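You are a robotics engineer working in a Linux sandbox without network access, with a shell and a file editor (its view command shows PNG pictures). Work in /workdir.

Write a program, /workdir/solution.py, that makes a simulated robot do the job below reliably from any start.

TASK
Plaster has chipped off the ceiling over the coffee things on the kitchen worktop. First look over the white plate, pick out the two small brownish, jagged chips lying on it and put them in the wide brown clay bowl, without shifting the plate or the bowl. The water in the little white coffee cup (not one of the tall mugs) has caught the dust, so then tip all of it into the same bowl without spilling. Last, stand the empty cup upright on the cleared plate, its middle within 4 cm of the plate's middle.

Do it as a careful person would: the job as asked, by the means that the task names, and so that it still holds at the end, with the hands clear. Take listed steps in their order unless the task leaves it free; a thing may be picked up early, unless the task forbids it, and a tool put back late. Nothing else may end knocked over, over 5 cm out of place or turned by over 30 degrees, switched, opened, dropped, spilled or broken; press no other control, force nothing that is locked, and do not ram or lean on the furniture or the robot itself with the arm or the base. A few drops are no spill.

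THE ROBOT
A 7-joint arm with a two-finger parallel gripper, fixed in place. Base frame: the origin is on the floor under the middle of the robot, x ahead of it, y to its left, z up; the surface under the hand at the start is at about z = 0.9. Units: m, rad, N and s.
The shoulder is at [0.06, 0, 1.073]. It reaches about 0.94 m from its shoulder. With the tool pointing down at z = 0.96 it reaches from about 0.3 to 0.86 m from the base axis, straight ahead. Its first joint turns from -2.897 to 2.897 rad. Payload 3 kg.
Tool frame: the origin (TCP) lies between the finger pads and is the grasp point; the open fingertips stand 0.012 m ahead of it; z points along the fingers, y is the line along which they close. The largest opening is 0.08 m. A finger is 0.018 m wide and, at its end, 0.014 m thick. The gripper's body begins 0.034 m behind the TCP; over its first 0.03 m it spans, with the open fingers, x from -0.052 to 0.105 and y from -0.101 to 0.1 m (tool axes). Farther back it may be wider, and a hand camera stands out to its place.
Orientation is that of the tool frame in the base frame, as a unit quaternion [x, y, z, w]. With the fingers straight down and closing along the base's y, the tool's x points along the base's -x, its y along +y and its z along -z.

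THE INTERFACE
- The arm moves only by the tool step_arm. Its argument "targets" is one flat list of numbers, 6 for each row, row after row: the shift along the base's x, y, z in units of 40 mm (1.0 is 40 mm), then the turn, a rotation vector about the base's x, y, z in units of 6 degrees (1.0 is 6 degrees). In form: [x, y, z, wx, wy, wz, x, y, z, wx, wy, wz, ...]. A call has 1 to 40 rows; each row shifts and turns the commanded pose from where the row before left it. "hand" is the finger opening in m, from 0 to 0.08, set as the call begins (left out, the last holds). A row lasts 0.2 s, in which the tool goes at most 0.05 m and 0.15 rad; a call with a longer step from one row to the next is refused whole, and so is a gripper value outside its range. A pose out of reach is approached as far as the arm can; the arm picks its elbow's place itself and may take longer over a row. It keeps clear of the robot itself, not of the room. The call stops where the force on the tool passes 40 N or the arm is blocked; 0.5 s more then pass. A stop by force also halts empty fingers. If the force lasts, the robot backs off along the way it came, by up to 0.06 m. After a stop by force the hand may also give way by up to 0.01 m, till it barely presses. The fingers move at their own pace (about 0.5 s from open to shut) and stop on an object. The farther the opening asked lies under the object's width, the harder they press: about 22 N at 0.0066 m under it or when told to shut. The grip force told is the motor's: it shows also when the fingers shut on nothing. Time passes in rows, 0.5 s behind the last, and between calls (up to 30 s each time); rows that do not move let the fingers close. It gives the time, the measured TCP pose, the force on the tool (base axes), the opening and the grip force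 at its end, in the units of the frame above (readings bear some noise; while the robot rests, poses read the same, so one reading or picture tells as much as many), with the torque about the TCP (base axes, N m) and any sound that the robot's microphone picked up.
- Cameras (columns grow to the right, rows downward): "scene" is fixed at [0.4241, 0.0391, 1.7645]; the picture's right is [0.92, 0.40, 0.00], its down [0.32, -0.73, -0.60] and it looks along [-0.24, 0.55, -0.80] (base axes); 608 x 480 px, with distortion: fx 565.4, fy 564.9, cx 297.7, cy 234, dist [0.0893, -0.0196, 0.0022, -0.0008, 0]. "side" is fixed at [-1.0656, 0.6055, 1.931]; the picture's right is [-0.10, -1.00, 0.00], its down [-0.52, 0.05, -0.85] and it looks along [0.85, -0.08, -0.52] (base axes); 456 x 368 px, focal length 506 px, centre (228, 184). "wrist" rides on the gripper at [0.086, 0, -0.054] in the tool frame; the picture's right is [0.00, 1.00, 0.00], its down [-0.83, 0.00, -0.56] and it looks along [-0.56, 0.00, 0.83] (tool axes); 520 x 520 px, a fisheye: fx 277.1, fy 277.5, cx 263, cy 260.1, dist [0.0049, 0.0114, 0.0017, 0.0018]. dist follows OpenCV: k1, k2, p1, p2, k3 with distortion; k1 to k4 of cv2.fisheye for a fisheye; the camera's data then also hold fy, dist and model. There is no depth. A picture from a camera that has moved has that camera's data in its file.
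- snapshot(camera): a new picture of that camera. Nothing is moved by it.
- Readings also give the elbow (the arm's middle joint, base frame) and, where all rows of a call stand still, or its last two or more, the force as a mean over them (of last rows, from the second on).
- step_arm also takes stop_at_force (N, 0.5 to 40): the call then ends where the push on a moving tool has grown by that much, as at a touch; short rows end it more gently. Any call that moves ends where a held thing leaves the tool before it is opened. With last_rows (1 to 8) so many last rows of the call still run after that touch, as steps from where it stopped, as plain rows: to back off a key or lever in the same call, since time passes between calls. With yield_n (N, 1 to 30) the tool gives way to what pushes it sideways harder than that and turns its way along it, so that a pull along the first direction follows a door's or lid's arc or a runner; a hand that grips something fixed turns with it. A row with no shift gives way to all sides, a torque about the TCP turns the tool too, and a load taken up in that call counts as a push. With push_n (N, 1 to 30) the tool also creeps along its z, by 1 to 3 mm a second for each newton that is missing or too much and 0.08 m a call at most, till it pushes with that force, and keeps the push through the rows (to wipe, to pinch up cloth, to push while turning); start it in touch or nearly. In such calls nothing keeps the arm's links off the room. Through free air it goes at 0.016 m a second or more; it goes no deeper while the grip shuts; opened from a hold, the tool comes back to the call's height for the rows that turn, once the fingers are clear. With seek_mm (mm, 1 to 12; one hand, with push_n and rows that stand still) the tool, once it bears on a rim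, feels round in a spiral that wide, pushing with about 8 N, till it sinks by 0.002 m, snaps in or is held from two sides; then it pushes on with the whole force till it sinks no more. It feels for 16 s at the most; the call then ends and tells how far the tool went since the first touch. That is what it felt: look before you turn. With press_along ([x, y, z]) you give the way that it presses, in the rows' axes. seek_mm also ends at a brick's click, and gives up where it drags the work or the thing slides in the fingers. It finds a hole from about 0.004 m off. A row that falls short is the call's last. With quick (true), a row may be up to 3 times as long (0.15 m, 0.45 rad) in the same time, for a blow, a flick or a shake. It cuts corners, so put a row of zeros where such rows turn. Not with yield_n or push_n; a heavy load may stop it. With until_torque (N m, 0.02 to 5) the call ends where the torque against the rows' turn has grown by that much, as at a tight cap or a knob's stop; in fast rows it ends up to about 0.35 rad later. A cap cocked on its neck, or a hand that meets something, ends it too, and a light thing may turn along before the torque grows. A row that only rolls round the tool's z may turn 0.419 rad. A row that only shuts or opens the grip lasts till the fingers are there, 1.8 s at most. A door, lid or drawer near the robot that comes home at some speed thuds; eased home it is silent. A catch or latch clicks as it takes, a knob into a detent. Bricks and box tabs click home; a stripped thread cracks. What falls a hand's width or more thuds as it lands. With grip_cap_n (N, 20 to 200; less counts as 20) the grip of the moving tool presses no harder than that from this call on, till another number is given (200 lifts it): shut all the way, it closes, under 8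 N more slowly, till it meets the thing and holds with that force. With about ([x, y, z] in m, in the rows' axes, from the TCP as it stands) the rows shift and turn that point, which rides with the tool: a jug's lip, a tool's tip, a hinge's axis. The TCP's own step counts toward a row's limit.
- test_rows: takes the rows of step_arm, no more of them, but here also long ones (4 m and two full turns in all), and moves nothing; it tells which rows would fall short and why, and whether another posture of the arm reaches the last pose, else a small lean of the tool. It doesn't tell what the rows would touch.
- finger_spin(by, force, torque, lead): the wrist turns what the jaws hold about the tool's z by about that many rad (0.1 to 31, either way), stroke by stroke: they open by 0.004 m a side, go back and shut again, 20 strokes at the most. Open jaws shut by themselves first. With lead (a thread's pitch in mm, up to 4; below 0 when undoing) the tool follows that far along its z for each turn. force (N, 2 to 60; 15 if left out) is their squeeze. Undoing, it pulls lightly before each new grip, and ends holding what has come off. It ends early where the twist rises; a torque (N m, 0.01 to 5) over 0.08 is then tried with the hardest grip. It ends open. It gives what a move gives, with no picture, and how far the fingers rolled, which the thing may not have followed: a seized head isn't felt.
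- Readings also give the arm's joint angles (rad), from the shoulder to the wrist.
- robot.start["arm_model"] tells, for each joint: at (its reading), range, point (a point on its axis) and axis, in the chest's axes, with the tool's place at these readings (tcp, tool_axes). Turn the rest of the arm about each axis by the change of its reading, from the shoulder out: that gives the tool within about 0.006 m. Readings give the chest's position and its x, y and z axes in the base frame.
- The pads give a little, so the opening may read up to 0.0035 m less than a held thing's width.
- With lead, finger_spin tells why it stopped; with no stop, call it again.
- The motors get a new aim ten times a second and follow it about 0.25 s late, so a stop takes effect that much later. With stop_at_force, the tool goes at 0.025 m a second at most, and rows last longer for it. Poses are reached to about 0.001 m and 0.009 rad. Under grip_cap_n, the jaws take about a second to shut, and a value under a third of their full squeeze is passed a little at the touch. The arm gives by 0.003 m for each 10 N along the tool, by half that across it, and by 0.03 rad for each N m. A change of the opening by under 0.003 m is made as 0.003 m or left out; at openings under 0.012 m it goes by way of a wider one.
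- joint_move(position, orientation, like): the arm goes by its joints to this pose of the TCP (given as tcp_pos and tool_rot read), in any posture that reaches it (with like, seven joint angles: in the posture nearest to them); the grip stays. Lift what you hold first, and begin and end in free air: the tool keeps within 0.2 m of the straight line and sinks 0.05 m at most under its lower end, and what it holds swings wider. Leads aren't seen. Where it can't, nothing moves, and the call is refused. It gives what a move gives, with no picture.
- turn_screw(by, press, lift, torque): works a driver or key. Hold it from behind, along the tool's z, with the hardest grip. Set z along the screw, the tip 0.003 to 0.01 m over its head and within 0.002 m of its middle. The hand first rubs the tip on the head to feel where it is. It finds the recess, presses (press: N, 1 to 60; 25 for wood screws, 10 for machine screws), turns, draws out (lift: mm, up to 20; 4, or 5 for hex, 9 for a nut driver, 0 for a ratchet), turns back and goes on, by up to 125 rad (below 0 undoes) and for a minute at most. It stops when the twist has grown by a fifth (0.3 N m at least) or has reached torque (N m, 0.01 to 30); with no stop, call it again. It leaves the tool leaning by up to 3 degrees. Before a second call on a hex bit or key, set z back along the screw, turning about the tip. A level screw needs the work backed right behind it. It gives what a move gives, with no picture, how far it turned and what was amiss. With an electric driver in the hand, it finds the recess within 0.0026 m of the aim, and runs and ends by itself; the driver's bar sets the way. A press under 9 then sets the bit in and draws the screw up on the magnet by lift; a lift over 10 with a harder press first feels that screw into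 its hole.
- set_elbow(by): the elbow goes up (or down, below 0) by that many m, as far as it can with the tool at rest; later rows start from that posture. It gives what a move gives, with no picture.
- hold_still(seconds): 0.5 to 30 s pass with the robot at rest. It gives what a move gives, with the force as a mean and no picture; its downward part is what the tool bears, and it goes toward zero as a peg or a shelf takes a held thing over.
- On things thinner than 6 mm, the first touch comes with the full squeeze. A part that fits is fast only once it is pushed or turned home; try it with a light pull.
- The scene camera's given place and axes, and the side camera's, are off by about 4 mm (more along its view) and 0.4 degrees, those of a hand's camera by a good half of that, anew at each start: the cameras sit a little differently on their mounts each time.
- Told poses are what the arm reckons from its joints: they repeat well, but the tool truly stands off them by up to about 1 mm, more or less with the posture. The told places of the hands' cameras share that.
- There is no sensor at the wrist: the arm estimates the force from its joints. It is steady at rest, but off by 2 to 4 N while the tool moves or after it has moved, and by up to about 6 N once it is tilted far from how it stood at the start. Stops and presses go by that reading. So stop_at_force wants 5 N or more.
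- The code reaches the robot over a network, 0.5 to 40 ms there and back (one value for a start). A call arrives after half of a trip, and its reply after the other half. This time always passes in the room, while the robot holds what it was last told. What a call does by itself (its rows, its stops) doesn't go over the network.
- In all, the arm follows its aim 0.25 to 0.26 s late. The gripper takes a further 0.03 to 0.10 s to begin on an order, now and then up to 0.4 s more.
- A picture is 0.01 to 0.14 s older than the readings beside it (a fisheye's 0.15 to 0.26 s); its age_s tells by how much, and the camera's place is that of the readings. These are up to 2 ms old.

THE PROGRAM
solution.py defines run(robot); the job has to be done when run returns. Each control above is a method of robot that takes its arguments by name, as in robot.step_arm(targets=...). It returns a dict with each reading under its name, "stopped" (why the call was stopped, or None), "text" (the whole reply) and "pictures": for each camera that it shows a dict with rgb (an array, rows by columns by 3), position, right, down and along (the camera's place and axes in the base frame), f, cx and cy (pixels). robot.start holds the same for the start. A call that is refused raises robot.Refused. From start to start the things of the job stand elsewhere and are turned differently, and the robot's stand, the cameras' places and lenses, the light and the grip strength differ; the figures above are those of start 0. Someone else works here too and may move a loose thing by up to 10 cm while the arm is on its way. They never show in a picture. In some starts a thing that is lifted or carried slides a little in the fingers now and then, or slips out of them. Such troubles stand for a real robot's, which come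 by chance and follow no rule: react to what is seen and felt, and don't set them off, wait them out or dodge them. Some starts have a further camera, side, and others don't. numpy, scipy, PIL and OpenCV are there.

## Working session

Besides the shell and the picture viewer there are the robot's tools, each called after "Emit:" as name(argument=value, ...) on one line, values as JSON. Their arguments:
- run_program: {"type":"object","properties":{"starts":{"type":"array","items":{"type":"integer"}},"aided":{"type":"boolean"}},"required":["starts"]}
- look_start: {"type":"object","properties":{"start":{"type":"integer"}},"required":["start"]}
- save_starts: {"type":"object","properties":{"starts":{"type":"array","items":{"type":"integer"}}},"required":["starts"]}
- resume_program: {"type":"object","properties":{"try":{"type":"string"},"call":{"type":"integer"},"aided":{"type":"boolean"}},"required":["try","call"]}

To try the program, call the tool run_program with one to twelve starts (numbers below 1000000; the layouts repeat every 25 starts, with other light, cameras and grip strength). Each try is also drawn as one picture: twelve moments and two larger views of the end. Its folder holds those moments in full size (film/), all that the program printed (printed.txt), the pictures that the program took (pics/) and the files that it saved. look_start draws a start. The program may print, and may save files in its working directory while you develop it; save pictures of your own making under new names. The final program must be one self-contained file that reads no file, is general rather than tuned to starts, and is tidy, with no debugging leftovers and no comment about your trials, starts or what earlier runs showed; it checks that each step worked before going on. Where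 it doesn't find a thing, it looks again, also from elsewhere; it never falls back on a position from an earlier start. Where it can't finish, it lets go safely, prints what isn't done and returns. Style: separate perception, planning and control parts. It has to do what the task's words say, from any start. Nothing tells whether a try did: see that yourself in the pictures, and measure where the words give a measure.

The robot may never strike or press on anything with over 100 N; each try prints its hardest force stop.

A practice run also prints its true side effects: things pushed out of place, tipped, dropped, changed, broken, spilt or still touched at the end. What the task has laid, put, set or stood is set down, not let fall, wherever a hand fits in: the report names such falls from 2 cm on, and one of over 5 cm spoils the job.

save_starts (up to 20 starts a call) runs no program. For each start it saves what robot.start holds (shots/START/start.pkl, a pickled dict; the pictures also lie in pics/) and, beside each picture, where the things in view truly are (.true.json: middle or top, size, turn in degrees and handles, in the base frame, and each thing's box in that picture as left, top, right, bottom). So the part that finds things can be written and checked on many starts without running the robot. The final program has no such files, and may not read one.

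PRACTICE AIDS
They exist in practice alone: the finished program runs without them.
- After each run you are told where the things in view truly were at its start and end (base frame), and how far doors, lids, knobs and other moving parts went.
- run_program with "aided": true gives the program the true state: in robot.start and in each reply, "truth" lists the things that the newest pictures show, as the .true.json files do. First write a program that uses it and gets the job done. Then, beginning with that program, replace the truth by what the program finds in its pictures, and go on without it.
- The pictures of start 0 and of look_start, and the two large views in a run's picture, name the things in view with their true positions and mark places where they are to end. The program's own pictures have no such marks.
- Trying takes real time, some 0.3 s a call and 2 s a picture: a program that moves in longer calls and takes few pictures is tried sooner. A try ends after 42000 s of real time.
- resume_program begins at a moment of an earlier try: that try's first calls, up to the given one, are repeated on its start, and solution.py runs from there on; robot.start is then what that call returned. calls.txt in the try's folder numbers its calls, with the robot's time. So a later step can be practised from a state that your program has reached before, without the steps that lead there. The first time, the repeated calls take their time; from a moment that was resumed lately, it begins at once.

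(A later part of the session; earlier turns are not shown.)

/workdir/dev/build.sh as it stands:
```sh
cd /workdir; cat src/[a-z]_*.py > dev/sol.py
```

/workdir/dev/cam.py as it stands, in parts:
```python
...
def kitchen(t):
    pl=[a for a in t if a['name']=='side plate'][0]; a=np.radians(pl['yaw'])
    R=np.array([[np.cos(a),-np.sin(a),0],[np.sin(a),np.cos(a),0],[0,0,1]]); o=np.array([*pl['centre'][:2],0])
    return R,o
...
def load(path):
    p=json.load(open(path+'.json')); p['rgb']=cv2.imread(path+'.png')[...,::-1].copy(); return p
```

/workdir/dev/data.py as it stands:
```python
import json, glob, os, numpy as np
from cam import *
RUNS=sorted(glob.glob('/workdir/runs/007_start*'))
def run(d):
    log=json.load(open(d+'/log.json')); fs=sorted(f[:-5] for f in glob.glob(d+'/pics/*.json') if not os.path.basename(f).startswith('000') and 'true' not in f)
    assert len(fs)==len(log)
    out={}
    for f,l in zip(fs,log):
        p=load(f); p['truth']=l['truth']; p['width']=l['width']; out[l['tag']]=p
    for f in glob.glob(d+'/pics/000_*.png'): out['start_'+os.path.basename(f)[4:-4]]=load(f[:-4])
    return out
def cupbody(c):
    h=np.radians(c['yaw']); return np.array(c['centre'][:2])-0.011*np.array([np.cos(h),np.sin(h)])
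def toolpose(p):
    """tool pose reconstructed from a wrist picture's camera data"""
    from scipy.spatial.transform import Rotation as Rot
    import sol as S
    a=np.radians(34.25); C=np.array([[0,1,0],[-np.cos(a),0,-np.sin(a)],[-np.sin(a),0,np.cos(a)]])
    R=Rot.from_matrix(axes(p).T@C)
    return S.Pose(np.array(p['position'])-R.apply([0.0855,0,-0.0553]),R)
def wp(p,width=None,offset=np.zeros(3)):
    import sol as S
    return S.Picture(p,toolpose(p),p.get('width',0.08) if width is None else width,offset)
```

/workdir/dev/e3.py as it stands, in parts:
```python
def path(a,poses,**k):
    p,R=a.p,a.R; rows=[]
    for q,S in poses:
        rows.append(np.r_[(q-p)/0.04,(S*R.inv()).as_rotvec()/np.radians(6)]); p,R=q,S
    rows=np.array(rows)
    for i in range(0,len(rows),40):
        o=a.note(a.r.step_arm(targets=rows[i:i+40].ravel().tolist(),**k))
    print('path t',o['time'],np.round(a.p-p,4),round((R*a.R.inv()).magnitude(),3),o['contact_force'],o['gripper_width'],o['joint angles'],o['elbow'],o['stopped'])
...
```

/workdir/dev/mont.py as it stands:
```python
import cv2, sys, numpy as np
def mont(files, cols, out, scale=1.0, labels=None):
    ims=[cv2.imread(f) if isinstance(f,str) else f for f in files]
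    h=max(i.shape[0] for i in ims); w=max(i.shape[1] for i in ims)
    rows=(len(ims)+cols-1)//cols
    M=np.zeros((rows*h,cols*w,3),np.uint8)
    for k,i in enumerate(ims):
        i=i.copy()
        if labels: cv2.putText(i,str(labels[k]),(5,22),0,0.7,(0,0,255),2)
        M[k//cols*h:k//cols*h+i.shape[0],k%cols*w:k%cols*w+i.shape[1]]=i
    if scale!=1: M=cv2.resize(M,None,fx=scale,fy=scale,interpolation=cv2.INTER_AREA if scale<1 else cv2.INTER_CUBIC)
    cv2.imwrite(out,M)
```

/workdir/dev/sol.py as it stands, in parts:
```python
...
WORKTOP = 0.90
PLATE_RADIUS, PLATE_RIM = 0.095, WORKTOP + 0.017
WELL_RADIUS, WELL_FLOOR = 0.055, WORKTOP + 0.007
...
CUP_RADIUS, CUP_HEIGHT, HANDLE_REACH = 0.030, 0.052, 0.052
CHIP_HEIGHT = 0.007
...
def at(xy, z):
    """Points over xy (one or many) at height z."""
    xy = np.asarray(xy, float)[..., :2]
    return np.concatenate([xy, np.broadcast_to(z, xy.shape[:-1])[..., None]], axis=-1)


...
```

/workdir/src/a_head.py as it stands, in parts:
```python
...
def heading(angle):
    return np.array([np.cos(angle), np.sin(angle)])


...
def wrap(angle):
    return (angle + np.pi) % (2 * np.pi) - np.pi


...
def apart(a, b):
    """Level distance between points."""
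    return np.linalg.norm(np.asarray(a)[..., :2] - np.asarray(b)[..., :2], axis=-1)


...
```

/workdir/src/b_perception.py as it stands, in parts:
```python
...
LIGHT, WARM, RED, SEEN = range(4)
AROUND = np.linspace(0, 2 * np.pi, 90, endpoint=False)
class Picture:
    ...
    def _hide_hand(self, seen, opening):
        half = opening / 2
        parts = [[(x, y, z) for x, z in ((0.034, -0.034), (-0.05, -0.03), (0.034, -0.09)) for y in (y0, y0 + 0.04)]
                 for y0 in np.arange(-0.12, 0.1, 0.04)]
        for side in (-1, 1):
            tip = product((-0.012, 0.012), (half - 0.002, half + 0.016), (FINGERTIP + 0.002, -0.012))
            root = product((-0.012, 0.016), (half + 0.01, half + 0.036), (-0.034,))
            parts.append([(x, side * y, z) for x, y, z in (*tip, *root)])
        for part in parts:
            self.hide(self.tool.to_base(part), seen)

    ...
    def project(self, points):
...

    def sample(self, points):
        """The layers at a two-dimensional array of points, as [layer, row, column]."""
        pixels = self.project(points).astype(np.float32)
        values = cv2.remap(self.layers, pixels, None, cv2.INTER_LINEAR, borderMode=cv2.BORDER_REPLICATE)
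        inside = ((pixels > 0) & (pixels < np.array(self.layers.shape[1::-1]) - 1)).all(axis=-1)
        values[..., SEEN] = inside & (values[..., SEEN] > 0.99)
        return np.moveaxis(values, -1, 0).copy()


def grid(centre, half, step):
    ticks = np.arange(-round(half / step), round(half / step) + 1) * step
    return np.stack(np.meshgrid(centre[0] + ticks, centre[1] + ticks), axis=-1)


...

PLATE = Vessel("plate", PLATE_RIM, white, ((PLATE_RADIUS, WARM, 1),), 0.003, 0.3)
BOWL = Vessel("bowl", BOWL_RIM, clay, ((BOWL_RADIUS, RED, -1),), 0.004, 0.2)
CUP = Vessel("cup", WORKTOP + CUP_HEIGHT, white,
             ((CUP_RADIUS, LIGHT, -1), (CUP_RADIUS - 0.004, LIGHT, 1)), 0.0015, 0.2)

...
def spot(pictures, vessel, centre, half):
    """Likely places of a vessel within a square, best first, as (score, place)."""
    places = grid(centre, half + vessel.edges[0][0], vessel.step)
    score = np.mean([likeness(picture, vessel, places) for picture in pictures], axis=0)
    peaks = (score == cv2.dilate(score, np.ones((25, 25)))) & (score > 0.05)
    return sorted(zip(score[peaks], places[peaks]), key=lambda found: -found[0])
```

View /workdir/v/a.png

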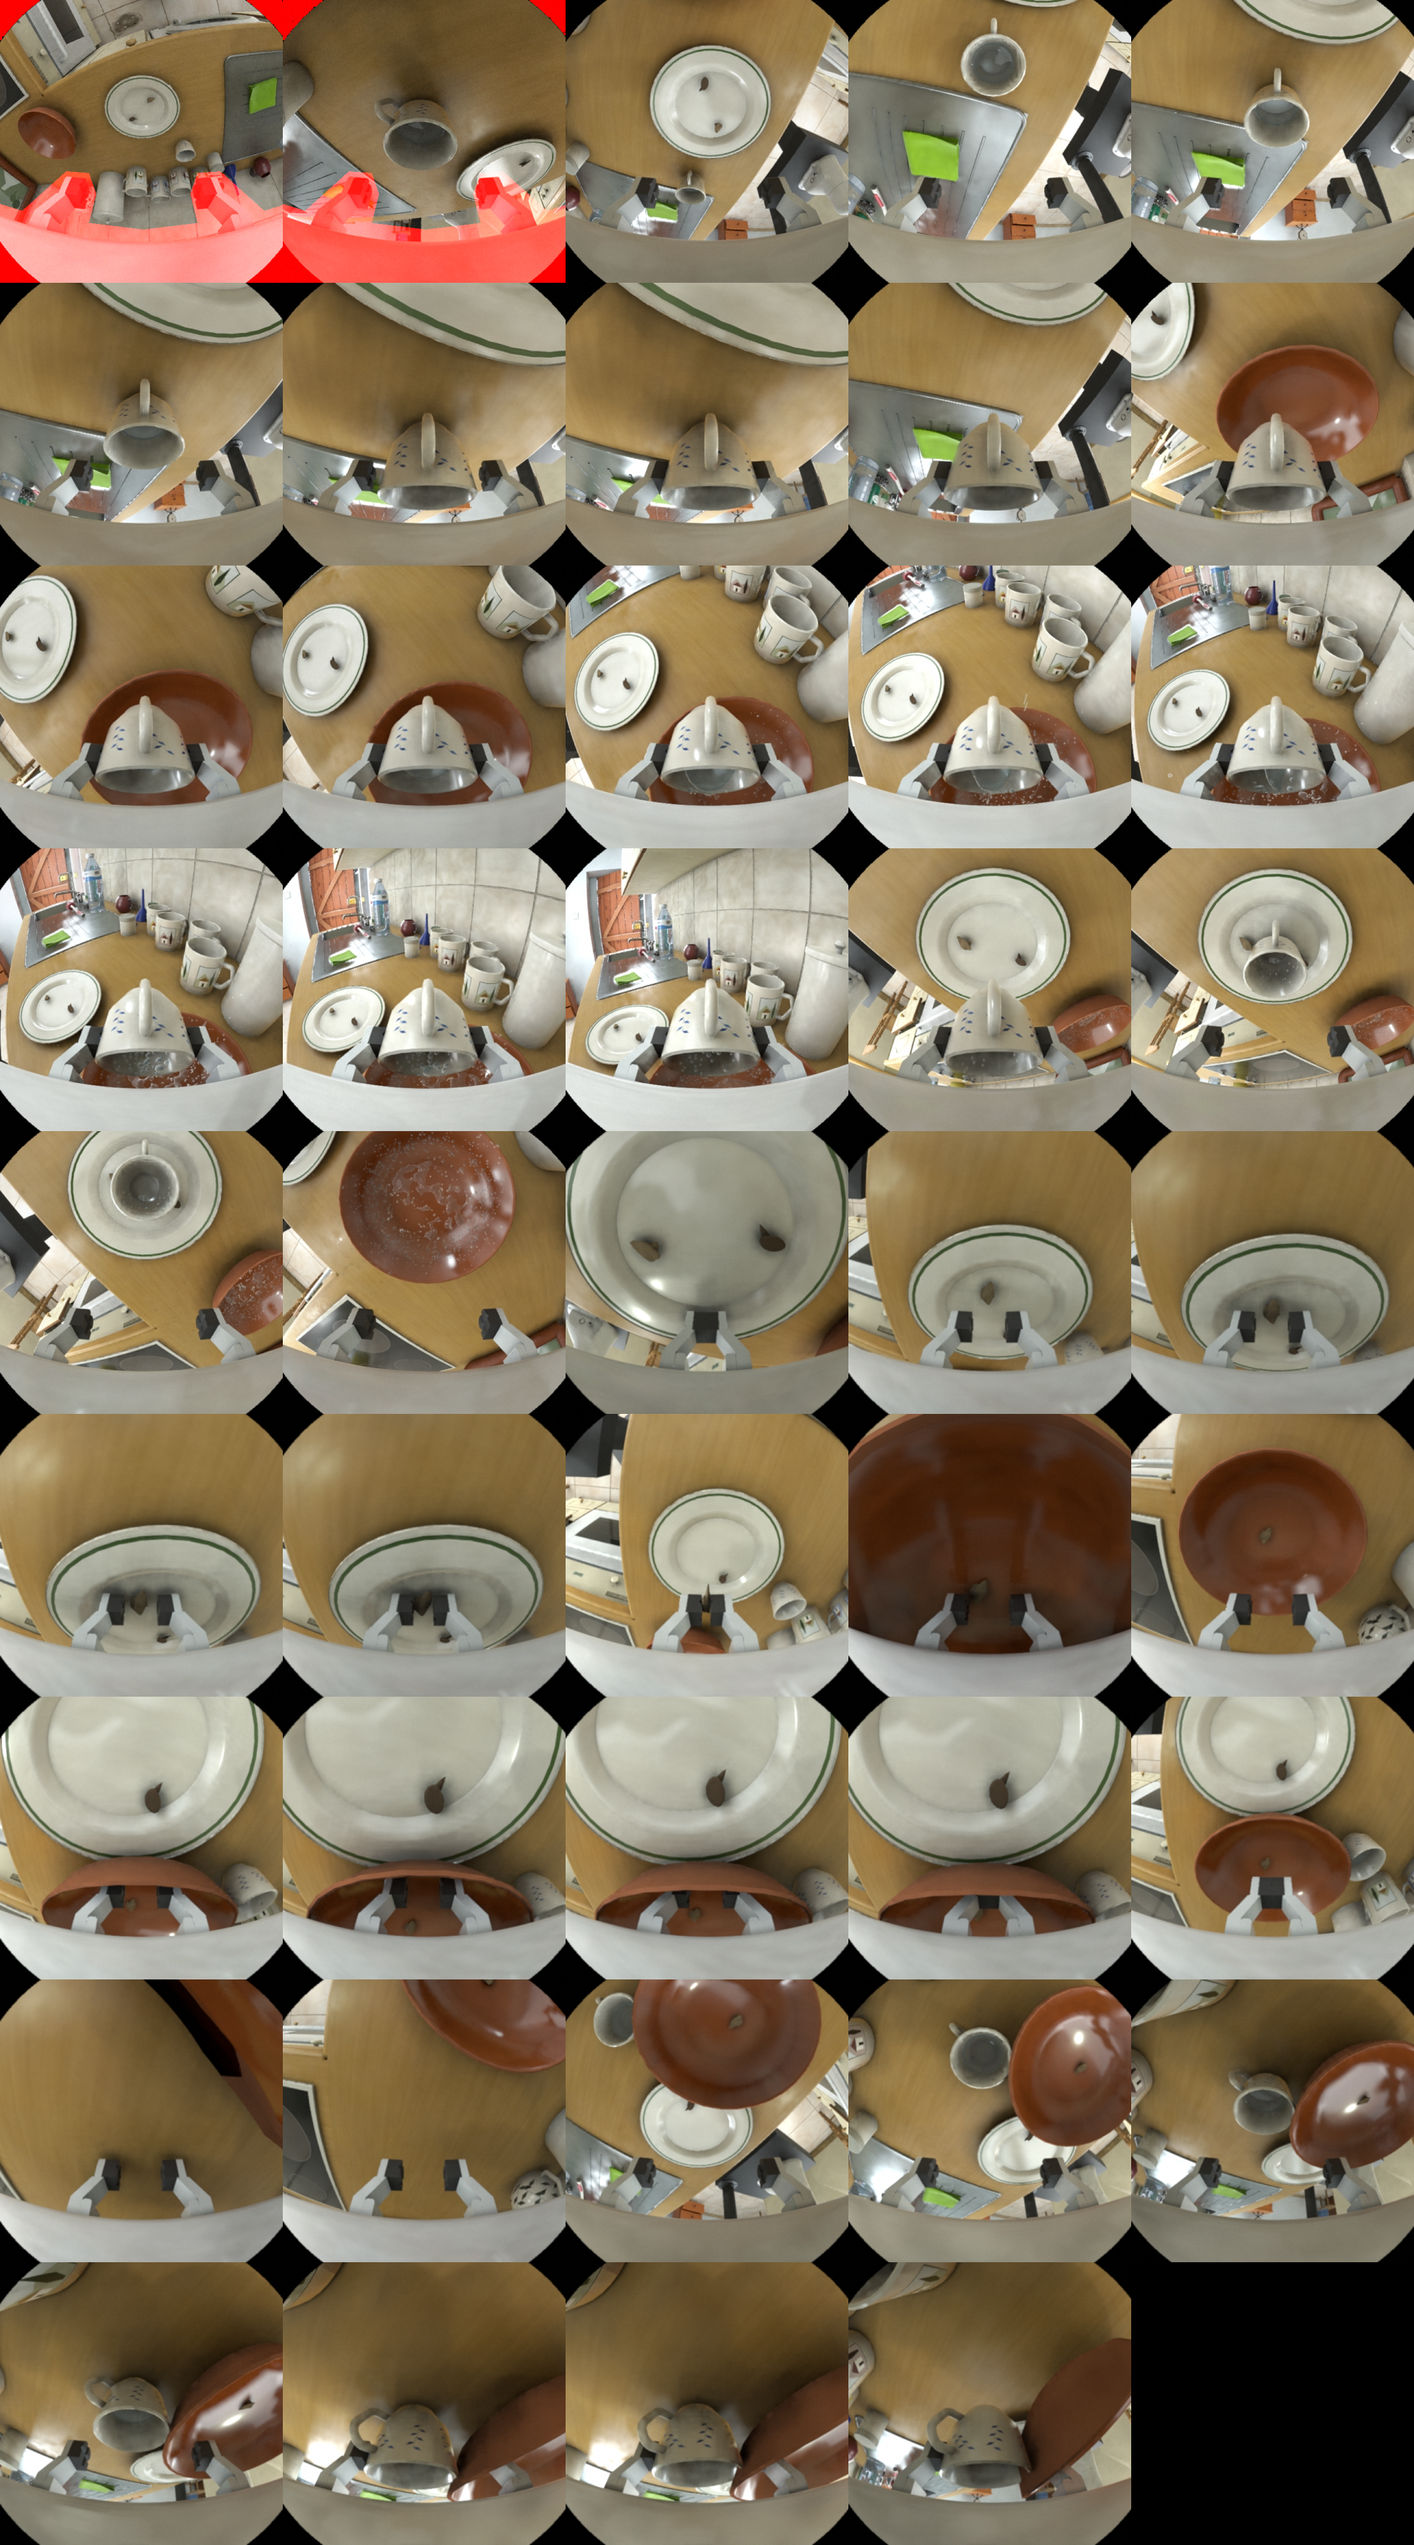

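```bash
cd /workdir; sed -i 's/((0.034, -0.034), (-0.05, -0.03), (0.034, -0.09))/((0.029, -0.034), (-0.05, -0.034), (0.029, -0.09))/' src/b_perception.py
sed -i 's/PLATE_RADIUS, WARM, 1),), 0.003, 0.3)/PLATE_RADIUS, WARM, 1),), 0.003, 0.5)/; s/RED, -1),), 0.004, 0.2)/RED, -1),), 0.004, 0.27)/; s/LIGHT, 1)), 0.0015, 0.2)/LIGHT, 1)), 0.0015, 0.3)/' src/b_perception.py
cat >> src/b_perception.py <<'E'

def trace_rim(picture, vessel, centre, height):
    """Fit a circle to the rim near a rough centre: (centre, radius, share of the rim that shows on it)."""
    radius, rays = vessel.edges[0][0], heading(AROUND).T
    design = np.column_stack([rays, np.ones(len(rays))])
    pitch = vessel.step / 6
    for reach in (12, 8):
        along = np.arange(-reach - 4, reach + 5) * pitch
        strength, seen = 0, True
        for edge, layer, sign in vessel.edges:
            layers = picture.sample(at(centre + rays[:, None] * (edge + along)[:, None], height))
            strength += sign * np.gradient(cv2.GaussianBlur(layers[layer], (0, 0), 1.5, sigmaY=0.5), axis=1)[:, 4:-4]
            seen &= layers[SEEN].all(axis=1)
        miss = along[4:-4][strength.argmax(axis=1)]
        usable = seen & (strength.max(axis=1) > 0.008)
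        if usable.mean() < 0.3:
            return centre, radius, 0.0
        weight = usable.astype(float)
        for _ in range(10):
            fit = np.linalg.lstsq(design * weight[:, None], miss * weight, rcond=None)[0]
            error = miss - design @ fit
            weight = usable / (1 + (error / (3 * pitch)) ** 2)
        centre = centre + fit[:2]
    return centre, radius + fit[2], float(np.mean(usable & (abs(error) < 5 * pitch)))

E
sh dev/build.sh; cat > dev/t2.py <<'E'
import sys,time; sys.path.insert(0,'/workdir/dev')
from data import *; import sol as S
np.set_printoptions(precision=1,suppress=True,linewidth=200)
for v,name,ks in ((S.PLATE,'side plate',('survey1','plate0','plate1')),(S.BOWL,'clay bowl',('survey0','survey1','bowl')),(S.CUP,'coffee cup',('survey1','cup0','cup1','cup2'))):
  print(v.name,ks)
  for d in RUNS:
    r=run(d); line=d[-3:]
    for k in ks:
        P=wp(r[k]); t=r[k]['truth'][name][0]; tr=cupbody(t) if v is S.CUP else np.array(t['centre'][:2])
        c=S.spot([P],v,tr,0.15)
        ce,ra,su=S.trace_rim(P,v,c[0][1],v.rim)
        e=P.tool.rotation.inv().apply(np.r_[ce-tr,0])[:2]*1000
        line+=f' | {c[0][0]:.2f}/{c[1][0] if len(c)>1 else 0:.2f} {e[0]:4.1f} {e[1]:4.1f} r{ra*1000:.1f} {su:.2f}'
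    print(line)
E
python3 dev/t2.py
```

```text
plate ('survey1', 'plate0', 'plate1')
100 | 0.86/0.16  1.3 -2.3 r95.7 1.00 | 0.85/0.17  2.1 -2.1 r94.5 1.00 | 0.85/0.12 -0.9 -4.0 r94.5 1.00
102 | 0.87/0.17 -0.2 -0.7 r96.1 1.00 | 0.84/0.16  0.6 -2.2 r95.0 1.00 | 0.86/0.14 -0.3 -0.3 r95.0 1.00
103 | 0.87/0.14  6.6 -2.3 r95.1 1.00 | 0.85/0.12  4.5 -2.5 r94.6 1.00 | 0.83/0.12  4.8 -3.2 r94.5 1.00
107 | 0.85/0.20 -3.1 -0.3 r96.7 1.00 | 0.83/0.17 -2.1 -2.7 r95.5 1.00 | 0.85/0.14 -0.5 -0.4 r95.4 1.00
108 | 0.88/0.16  1.6 -3.8 r95.5 1.00 | 0.84/0.10  4.0 -3.7 r94.3 1.00 | 0.84/0.14  1.2 -1.8 r94.3 1.00
109 | 0.82/0.25 -3.1  5.9 r97.2 1.00 | 0.77/0.11  1.0 -1.6 r96.7 1.00 | 0.76/0.12 -2.5 -0.4 r96.7 1.00
111 | 0.83/0.17 -3.5 -0.5 r96.8 1.00 | 0.81/0.13  2.1 -0.1 r95.8 1.00 | 0.83/0.12 -2.4  1.6 r95.5 1.00
115 | 0.88/0.17  1.0  4.1 r95.5 1.00 | 0.86/0.16 -0.1 -0.4 r94.5 1.00 | 0.86/0.14  0.2  1.1 r94.9 1.00
118 | 0.86/0.17 -2.3 -1.9 r95.2 1.00 | 0.83/0.16 -0.3 -2.0 r93.4 1.00 | 0.83/0.14 -2.9 -0.1 r93.5 1.00
121 | 0.83/0.16  3.3  2.1 r97.6 1.00 | 0.76/0.18  5.5 -1.1 r97.5 1.00 | 0.68/0.12  4.9  1.3 r98.3 1.00
122 | 0.84/0.17  0.2  4.7 r97.1 1.00 | 0.83/0.13  2.5 -1.6 r96.2 1.00 | 0.82/0.15 -1.2 -0.6 r96.4 1.00
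124 | 0.87/0.19 -3.1  0.5 r95.6 1.00 | 0.85/0.09 -2.2 -0.9 r93.7 1.00 | 0.84/0.13 -3.4  0.1 r93.6 1.00
bowl ('survey0', 'survey1', 'bowl')
100 | 0.56/0.00 -4.2 -5.2 r98.1 0.93 | 0.53/0.09  3.0 -0.3 r95.9 0.90 | 0.46/0.00  1.3 -4.1 r97.1 0.87
102 | 0.54/0.09 -0.4 -1.2 r96.5 0.88 | 0.43/0.00  3.6  2.3 r95.1 0.77 | 0.54/0.00  1.0 -0.8 r97.9 0.84
103 | 0.61/0.00  8.6 -1.1 r95.4 0.94 | 0.54/0.08  8.6  1.4 r95.3 0.89 | 0.57/0.00  6.1 -3.2 r97.4 0.78
107 | 0.62/0.00 -2.2 -1.6 r97.2 1.00 | 0.62/0.00 -0.4  0.7 r96.2 0.97 | 0.51/0.00  0.0 -1.0 r98.8 0.81
108 | 0.63/0.00  0.1 -3.1 r96.9 0.92 | 0.56/0.00  1.4 -2.3 r96.9 0.88 | 0.57/0.00  2.8 -2.1 r97.2 0.86
109 | 0.54/0.00 -9.8 -7.2 r100.5 0.98 | 0.60/0.00 -4.4  3.1 r98.7 0.94 | 0.52/0.00 -2.1 -0.1 r100.8 0.83
111 | 0.63/0.00 -7.3 -3.2 r99.0 0.96 | 0.61/0.00 -2.2 -2.1 r97.4 0.92 | 0.55/0.00 -1.7  0.7 r99.6 0.90
115 | 0.56/0.00 -3.4 -2.0 r97.6 0.91 | 0.51/0.05  4.6  7.4 r95.1 0.89 | 0.47/0.00  1.2 -0.0 r96.7 0.92
118 | 0.63/0.07 -2.6 -1.1 r96.6 0.99 | 0.61/0.06 -0.4 -0.0 r96.1 0.94 | 0.57/0.00 -1.1 -0.6 r96.6 0.91
121 | 0.56/0.10 -4.1 -2.2 r99.4 0.93 | 0.54/0.11  2.0  0.5 r97.4 0.87 | 0.48/0.00  4.8  0.4 r100.8 0.89
122 | 0.58/0.00 -7.0 -3.0 r98.9 0.89 | 0.56/0.00  0.9  3.9 r96.8 0.88 | 0.53/0.00 -1.8  0.2 r99.5 0.92
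124 | 0.48/0.00 -10.7 -1.6 r98.3 0.83 | 0.40/0.00 -0.2  4.1 r95.3 0.80 | 0.52/0.00 -2.2 -0.3 r95.4 0.90
cup ('survey1', 'cup0', 'cup1', 'cup2')
100 | 0.50/0.18  3.1 -1.9 r30.9 0.93 | 0.73/0.12 -2.2 -2.5 r30.8 1.00 | 0.56/0.17 -1.2 -3.1 r31.0 0.82 | 0.44/0.17  0.9 -3.8 r30.8 0.61
102 | 0.41/0.17  1.7 -3.5 r31.1 0.86 | 0.73/0.18  0.3 -2.0 r31.1 1.00 | 0.57/0.22  0.4 -0.5 r31.3 1.00 | 0.67/0.16  4.9 -0.4 r30.3 0.98
103 | 0.55/0.16 10.6 -6.6 r30.7 0.94 | 0.73/0.28  4.3 -3.1 r30.8 1.00 | 0.66/0.14  5.5 -1.2 r30.9 1.00 | 0.63/0.14  6.2 -2.3 r30.9 0.97
107 | 0.56/0.19 -3.1 -0.5 r31.6 1.00 | 0.67/0.15 -1.3 -2.8 r31.0 1.00 | 0.32/0.25 -0.7 -1.5 r31.8 0.91 | 0.36/0.19 -1.1 -2.4 r31.8 0.79
108 | 0.48/0.15  3.7 -3.8 r31.1 0.93 | 0.73/0.16  0.8 -1.6 r30.6 1.00 | 0.55/0.14  3.0 -3.4 r30.7 1.00 | 0.48/0.16  3.3 -4.2 r31.5 0.81
109 | 0.40/0.15 -1.7  7.8 r31.5 0.87 | 0.62/0.20  1.0 -1.0 r31.4 1.00 | 0.53/0.15 -0.3 -0.8 r31.8 1.00 | 0.40/0.16 -1.8 -0.2 r31.9 0.99
111 | 0.54/0.17 -1.1  1.3 r31.6 1.00 | 0.68/0.13  0.4  1.4 r31.2 1.00 | 0.54/0.16 -1.2 -0.0 r31.7 1.00 | 0.50/0.15  0.1 -0.9 r31.5 1.00
115 | 0.62/0.13  1.6  4.3 r31.2 1.00 | 0.74/0.13  1.1  1.1 r30.6 1.00 | 0.67/0.18  2.6 -1.0 r30.8 1.00 | 0.66/0.15  5.3 -0.8 r30.1 1.00
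118 | 0.54/0.16 -1.4 -2.9 r31.0 0.92 | 0.77/0.25 -3.4 -1.7 r30.4 1.00 | 0.49/0.15 -0.1 -2.7 r31.4 0.90 | 0.38/0.15 -1.8 -1.9 r31.5 0.79
121 | 0.39/0.14  4.3  3.0 r31.5 0.74 | 0.51/0.27  4.4 -2.5 r31.9 1.00 | 0.46/0.31  6.0  0.8 r31.8 1.00 | 0.39/0.16  6.3  0.5 r31.8 0.84
122 | 0.47/0.14 -0.5  7.3 r31.2 0.86 | 0.65/0.25 -3.3  2.3 r31.5 1.00 | 0.41/0.14 -2.4 -1.5 r31.7 0.88 | 0.33/0.15 -0.5 -2.0 r31.8 0.72
124 | 0.65/0.18 -1.2 -0.4 r30.9 0.99 | 0.74/0.16  1.4  4.4 r30.0 1.00 | 0.67/0.14 -1.2 -0.4 r30.8 1.00 | 0.59/0.16  4.6 -0.7 r29.4 1.00
```

```bash
cd /workdir; sed -i 's/((CUP_RADIUS, LIGHT, -1), (CUP_RADIUS - 0.004, LIGHT, 1))/((CUP_RADIUS + 0.001, LIGHT, -1), (CUP_RADIUS - 0.003, LIGHT, 1))/' src/b_perception.py; sh dev/build.sh; python3 - <<'E'
import sys; sys.path.insert(0,'dev')
from mont import *; from data import *; import sol as S
ims=[]
for d in RUNS[::2]:
    r=run(d); P=wp(r['plate0'])
    for t in r['plate0']['truth']['plaster flake']:
        c=t['centre']; g=S.at(S.grid(c,0.025,0.00033),0.911); L=P.sample(g)
        uv=P.project(g).astype(np.float32); ims.append(cv2.remap(r['plate0']['rgb'],uv,None,cv2.INTER_CUBIC)[...,::-1])
        for k,sc in ((0,-170),(1,500),(2,900)):
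            f=(L[k]-np.median(L[k]))*sc+30; ims.append(cv2.applyColorMap(np.clip(f,0,255).astype(np.uint8),cv2.COLORMAP_JET))
mont(ims,8,'v/a.png',1)
E
```

```text
(no output)
```

View /workdir/v/a.png

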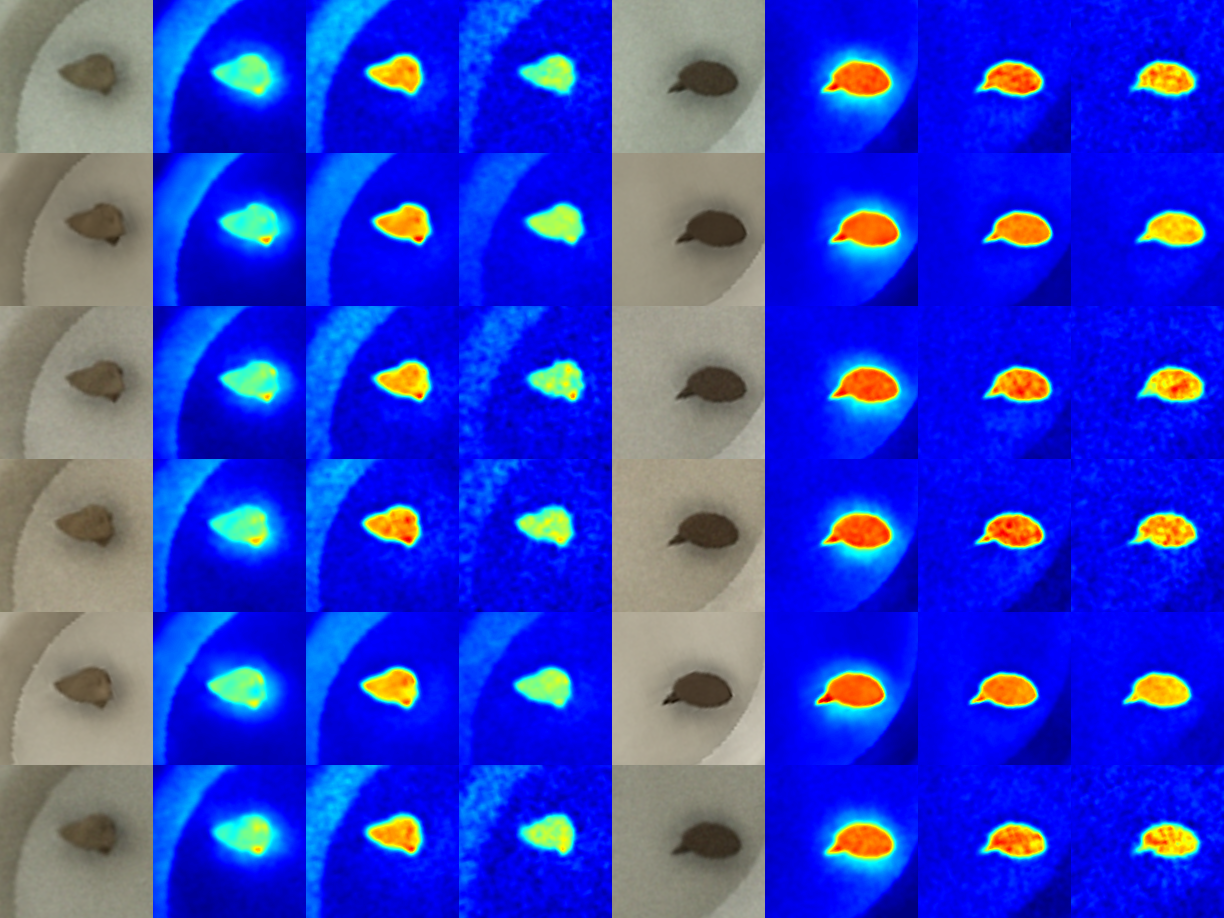

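```bash
cd /workdir; cat >> src/b_perception.py <<'E'

def camera_offset(first, second, rough):
    """Mounting error of the hand camera (tool axes) from two views of the plate with the hand turned half round."""
    (a, radius_a, share_a), (b, radius_b, share_b) = (trace_rim(view, PLATE, rough, PLATE_RIM) for view in (first, second))
    if min(share_a, share_b) < 0.7 or apart(a, b) > 0.02:
        return None
    rise = (PLATE_RADIUS / np.mean([radius_a, radius_b]) - 1) * (first.position[2] - PLATE_RIM)
    a, b = (c + (c - view.position[:2]) * rise / (view.position[2] - PLATE_RIM) for c, view in ((a, first), (b, second)))
    return first.tool.rotation.inv().apply(at((b - a) / 2, rise))


def plate_colour(picture, plate):
    """The layers of plain white, as this camera shows it."""
    return np.median(picture.sample(at(grid(plate, 0.035, 0.003), WELL_FLOOR)), axis=(1, 2))


@dataclass
class Chip:
    centre: np.ndarray
    outline: np.ndarray


def find_chips(picture, plain, centre, radius, floor):
    """Small brown patches within a radius of the centre, on a surface at the given height."""
    step = 0.0006
    places = grid(centre, radius + 0.02, step)
    layers = picture.sample(at(places, floor + CHIP_HEIGHT / 2))
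    light, warm, red = (cv2.GaussianBlur(layers[k], (0, 0), 1) - plain[k] for k in (LIGHT, WARM, RED))
    brown = (abs(warm - 0.33) < 0.17) & (red > 0.03) & (red < 0.06 + 0.4 * warm) & (light < -0.1) & (layers[SEEN] > 0)
    brown = cv2.morphologyEx(brown.astype(np.uint8), cv2.MORPH_OPEN, cv2.getStructuringElement(cv2.MORPH_ELLIPSE, (7, 7)))
    count, labels = cv2.connectedComponents(brown)
    chips = []
    for label in range(1, count):
        patch = places[labels == label]
        middle = patch.mean(axis=0)
        if 50e-6 < len(patch) * step ** 2 < 450e-6 and apart(patch, middle).max() < 0.02 and apart(middle, centre) < radius:
            chips.append(Chip(middle, cv2.convexHull(patch.astype(np.float32))[:, 0]))
    return chips


def find_handle(picture, cup, rim):
    """Bearing of the cup's handle: the spoke that differs most from the ground on both its sides."""
    bearings = np.radians(np.arange(0, 360, 2))
    out, across = heading(bearings).T[:, None], heading(bearings + np.pi / 2).T[:, None]
    spokes = cup + out * np.linspace(CUP_RADIUS + 0.005, HANDLE_REACH - 0.004, 12)[:, None]
    middle, *sides = (picture.sample(at(spokes + across * side, rim - 0.008)) for side in (0, -0.006, 0.006))
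    contrast = [(side[WARM] - middle[WARM] + 0.7 * (middle[LIGHT] - side[LIGHT])) * side[SEEN] for side in sides]
    score = (np.clip(np.minimum(*contrast), 0, 0.5) * middle[SEEN]).mean(axis=1)
    score = np.convolve(np.r_[score[-2:], score, score[:2]], np.ones(5) / 5, "valid")
    best = score.argmax()
    rival = score[abs(wrap(bearings - bearings[best])) > 0.4].max()
    return bearings[best], score[best] - rival

E
sh dev/build.sh; cat > dev/t3.py <<'E'
import sys,time; sys.path.insert(0,'/workdir/dev')
from data import *; import sol as S
np.set_printoptions(precision=1,suppress=True,linewidth=200)
for d in RUNS:
    r=run(d); line=d[-3:]; T=r['plate0']['truth']; pl=np.array(T['side plate'][0]['centre'][:2])
    off=S.camera_offset(wp(r['plate0']),wp(r['plate1']),pl); line+=f' off {off*1000}'
    for k in ('plate0','plate1','survey1'):
        P=wp(r[k],offset=off); plain=S.plate_colour(P,pl); ch=S.find_chips(P,plain,pl,0.095,S.WELL_FLOOR)
        ch.sort(key=lambda c:c.centre[0]); tr=sorted([t['centre'][:2] for t in T['plaster flake']])
        line+=f' |{len(ch)} '+' '.join(str((c.centre-t)*1000) for c,t in zip(ch,tr))
    P=wp(r['bowl'],offset=off); line+=f" bowl {len(S.find_chips(P,plain,np.array(T['clay bowl'][0]['centre'][:2]),0.09,0.906))}"
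    P=wp(r['plate0'],offset=off); line+=f" wide {len(S.find_chips(P,plain,pl,0.25,0.903))}"
    t=r['cup0']['truth']['coffee cup'][0]
    for k in ('cup0','cup1'):
        P=wp(r[k],offset=off); c,ra,su=S.trace_rim(P,S.CUP,cupbody(t),0.952); h,m=S.find_handle(P,c,0.952)
        line+=f" | {(c-cupbody(t))*1000} {np.degrees(S.wrap(h-np.radians(t['yaw']))):.0f} {m:.2f}"
    print(line)
import glob
for n in ('047','052','061','075','077','079'):
    p=load(f'/workdir/runs/004_start0/pics/{n}_wrist'); P=wp(p,0.04)
    c=S.spot([P],S.BOWL,(0.4,0.55),0.25)
    print(n,c[:1] and (round(c[0][0],2),c[0][1]*1000),[x.centre*1000 for x in S.find_chips(P,np.array([5.1,0.1,-0.02]),c[0][1] if c else np.array([0.48,0.53]),0.09,0.906)])
E
python3 dev/t3.py
```

```text
100 off [-0.3  3.1 -0.9] |2 [ 3.6 -3.8] [ 5.1 -1.8] |2 [ 3.9 -3.7] [ 5.3 -1.8] |2 [ 2.  -2.7] [ 3.9 -1.5] bowl 0 wide 6 | [0.2 2.9] 0 0.26 | [-0.3 -2.1] 0 0.35
102 off [-0.2  1.2  0. ] |2 [ 3.4 -2.1] [ 5.3 -0.3] |2 [ 3.5 -1.9] [ 4.9 -0.2] |2 [ 2.9 -1.9] [ 4.3 -0.8] bowl 0 wide 7 | [ 0.8 -0.3] -1 0.25 | [-0.3 -0.8] -1 0.36
103 off [-4.4  2.8 -0.9] |2 [ 1.9 -3. ] [ 4.1 -0.8] |2 [ 2.8 -3.1] [ 3.9 -1. ] |2 [ 2.2 -3.3] [ 3.8 -1.9] bowl 0 wide 2 | [0.3 0.3] -1 0.19 | [-1.1 -1.2] -1 0.26
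107 off [1.  1.5 0.8] |2 [ 2.4 -1.6] [4.2 0.2] |2 [ 2.3 -1.4] [3.7 0.2] |2 [ 2.1 -0.7] [4.3 0.6] bowl 0 wide 7 | [1.2 0.1] 0 0.18 | [ 0.6 -0.7] 2 0.34
108 off [-2.2  2.7 -1.4] |2 [ 4.2 -2.4] [ 6.  -0.6] |2 [ 4.3 -2.1] [ 5.8 -0.1] |2 [ 4.4 -1.5] [6.4 0.2] bowl 0 wide 2 | [-0.9  2.1] 0 0.25 | [-0.8  0.2] 2 0.15
109 off [-0.2  1.   3.1] |2 [ 4.2 -2.8] [ 5.7 -0.5] |2 [ 4.4 -2.6] [ 5.4 -0.6] |2 [-3.5  0.8] [-1.4  2.9] bowl 0 wide 5 | [-0.3 -2.2] -1 0.33 | [-0.4 -1. ] -1 0.35
111 off [-0.2 -0.7  1.2] |2 [ 4.6 -2.5] [ 6.8 -0.8] |2 [ 4.7 -2.5] [ 6.3 -0.9] |2 [4.8 0.2] [7.1 1.6] bowl 0 wide 4 | [-0.7 -0.6] 1 0.28 | [0.9 0.5] -1 0.31
115 off [ 0.1 -0.3 -0.6] |2 [ 0.5 -3.1] [ 3.6 -2.3] |2 [ 0.3 -3. ] [ 3.4 -2.2] |2 [-2.4 -0.8] [ 0.1 -0.5] bowl 0 wide 6 | [-1.3 -0.4] 1 0.13 | [-2.7  0. ] 1 0.34
118 off [ 2.5  1.1 -2.9] |2 [ 4.2 -2.4] [ 6.1 -0.4] |2 [ 4.2 -2.1] [ 5.8 -0.2] |2 [ 3.9 -1.9] [ 6.  -0.3] bowl 0 wide 3 | [0.7 2. ] 1 0.23 | [-1.2  1.4] -1 0.23
121 off [-6.6 -0.1  5.2] |2 [ 3.7 -2.1] [ 4.8 -0.1] |2 [ 3.3 -2.4] [4.7 0.3] |2 [ 1.8 -0.7] [3.  1.3] bowl 0 wide 7 | [2.4 1. ] -1 0.18 | [ 1.3 -1.2] 1 0.32
122 off [-1.4  1.1  2.4] |2 [ 4.3 -2.9] [ 6.1 -1. ] |2 [ 4.3 -2.5] [ 5.6 -0.8] |2 [-2.5 -0.3] [-0.6  1. ] bowl 0 wide 5 | [-3.2  4. ] 2 0.26 | [-1.2 -2.6] 0 0.22
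124 off [ 3.6  0.4 -2.6] |2 [ 0.6 -3.7] [ 3.9 -3.8] |2 [ 0.4 -3.7] [ 3.3 -3.5] |2 [ 0.2 -2.9] [ 2.6 -2.9] bowl 0 wide 4 | [-6.2  1.6] 1 0.28 | [-1.   0.6] 1 0.34
047 (np.float32(0.42), array([480., 530.])) [array([481.9, 521.3])]
052 [] []
061 (np.float32(0.16), array([304., 562.])) [array([312.8, 554.6])]
075 (np.float32(0.27), array([304., 566.])) [array([310.5, 556.5])]
077 (np.float32(0.3), array([308., 570.])) [array([311.6, 560.7])]
079 (np.float32(0.18), array([308., 570.])) [array([310.6, 559. ]), array([262.2, 646.3])]
```

```bash
cd /workdir; cat >> src/b_perception.py <<'E'

def standing_things(reference, others, centre):
    """Points on whatever stands up from the worktop, by matching a picture with others at a range of heights."""
    def standardise(image):
        image = image - cv2.blur(image, (7, 7))
        spread = np.sqrt(np.maximum(cv2.blur(image * image, (7, 7)), 0))
        return image / (spread + 0.01), spread

    rays = reference.rays()
    light, texture = standardise(reference.layers[..., LIGHT])
    heights = np.arange(WORKTOP - 0.1, WORKTOP + 0.22, 0.005)
    scores = []
    for z in heights:
        points = reference.position + rays * ((z - reference.position[2]) / np.minimum(rays[..., 2:], -0.1))
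        matches = []
        for other in others:
            layers = other.sample(points)
            matches.append(cv2.blur(light * standardise(layers[LIGHT])[0] * layers[SEEN], (7, 7)))
        scores.append(np.sort(matches, axis=0)[-2:].mean(axis=0))
    scores = np.array(scores)
    top, z = scores.max(axis=0), heights[scores.argmax(axis=0)]
    rival = np.where(abs(heights[:, None, None] - z) > 0.018, scores, -1).max(axis=0)
    points = reference.position + rays * ((z - reference.position[2]) / np.minimum(rays[..., 2], -0.1))[..., None]
    sure = (top > 0.45) & (top - rival > 0.12) & (cv2.erode(reference.layers[..., SEEN], np.ones((9, 9))) > 0)
    points = points[sure & (z > WORKTOP + 0.03) & (z < heights[-2]) & (apart(points, centre) < 0.6)]
    cells, counts = np.unique((points / 0.012).round(), axis=0, return_counts=True)
    return cells[counts >= 8] * 0.012

E
python3 - <<'E'
s=open('/workdir/src/b_perception.py').read()
s=s.replace('''    def sample(self, points):''','''    def rays(self):
        """Direction of each pixel of the hand camera's fisheye, in the base frame."""
        rows, columns = np.indices(self.layers.shape[:2])
        u, v = (columns - self.data["cx"]) / self.data["f"], (rows - self.data["cy"]) / self.data["fy"]
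        angles = np.linspace(0, 1.6, 200)
        r = np.hypot(u, v) + 1e-9
        angle = np.interp(r, angles * np.polyval([*self.data["dist"][3::-1], 1], angles ** 2), angles)
        return np.dstack([u / r * np.sin(angle), v / r * np.sin(angle), np.cos(angle)]) @ self.axes

    def sample(self, points):''')
open('/workdir/src/b_perception.py','w').write(s)
E
sh dev/build.sh; cat > dev/t4.py <<'E'
import sys,time; sys.path.insert(0,'/workdir/dev')
from data import *; import sol as S; from mont import *
def drawmap(pts,T):
    R,o=kitchen(T['side plate']); q=(pts-o)@R; im=np.full((400,500,3),255,np.uint8); px=lambda x,y:(int(220+x*450),int(270-y*450))
    for x,y,r in ((0.117,0.27,.039),(-0.045,0.335,.039),(-0.13,0.37,.039),(0.045,0.37,.039),(-0.185,0.285,.027),(0.245,0.30,.06),(0,0,.095)): cv2.circle(im,px(x,y),int(r*450),(0,0,0),1)
    for n,r in (('clay bowl',.1),('coffee cup',.03)):
        c=(np.array(T[n][0]['centre'])-o)@R; cv2.circle(im,px(*c[:2]),int(r*450),(0,0,0),1)
    for p in q[np.argsort(q[:,2])]:
        col=cv2.applyColorMap(np.uint8([[np.clip((p[2]-0.92)/0.2*255,0,255)]]),cv2.COLORMAP_JET)[0,0]; cv2.circle(im,px(*p[:2]),2,tuple(map(int,col)),-1)
    return im
if __name__=='__main__':
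  ims=[]
  for d in RUNS[::2]:
    r=run(d); T=r['plate0']['truth']; pl=np.array(T['side plate'][0]['centre'][:2])
    off=S.camera_offset(wp(r['plate0']),wp(r['plate1']),pl); t=time.time()
    pts=S.standing_things(wp(r['survey1'],offset=off),[wp(r[k],offset=off) for k in ('survey0','survey2')],pl); print(len(pts),time.time()-t)
    ims.append(drawmap(pts,T))
  mont(ims,3,'/workdir/v/a.png',1)
E
python3 dev/t4.py
```

```text
98 4.599944829940796
180 4.579388856887817
168 4.564863920211792
177 4.5978102684021
198 4.323042631149292
95 4.482561349868774
```

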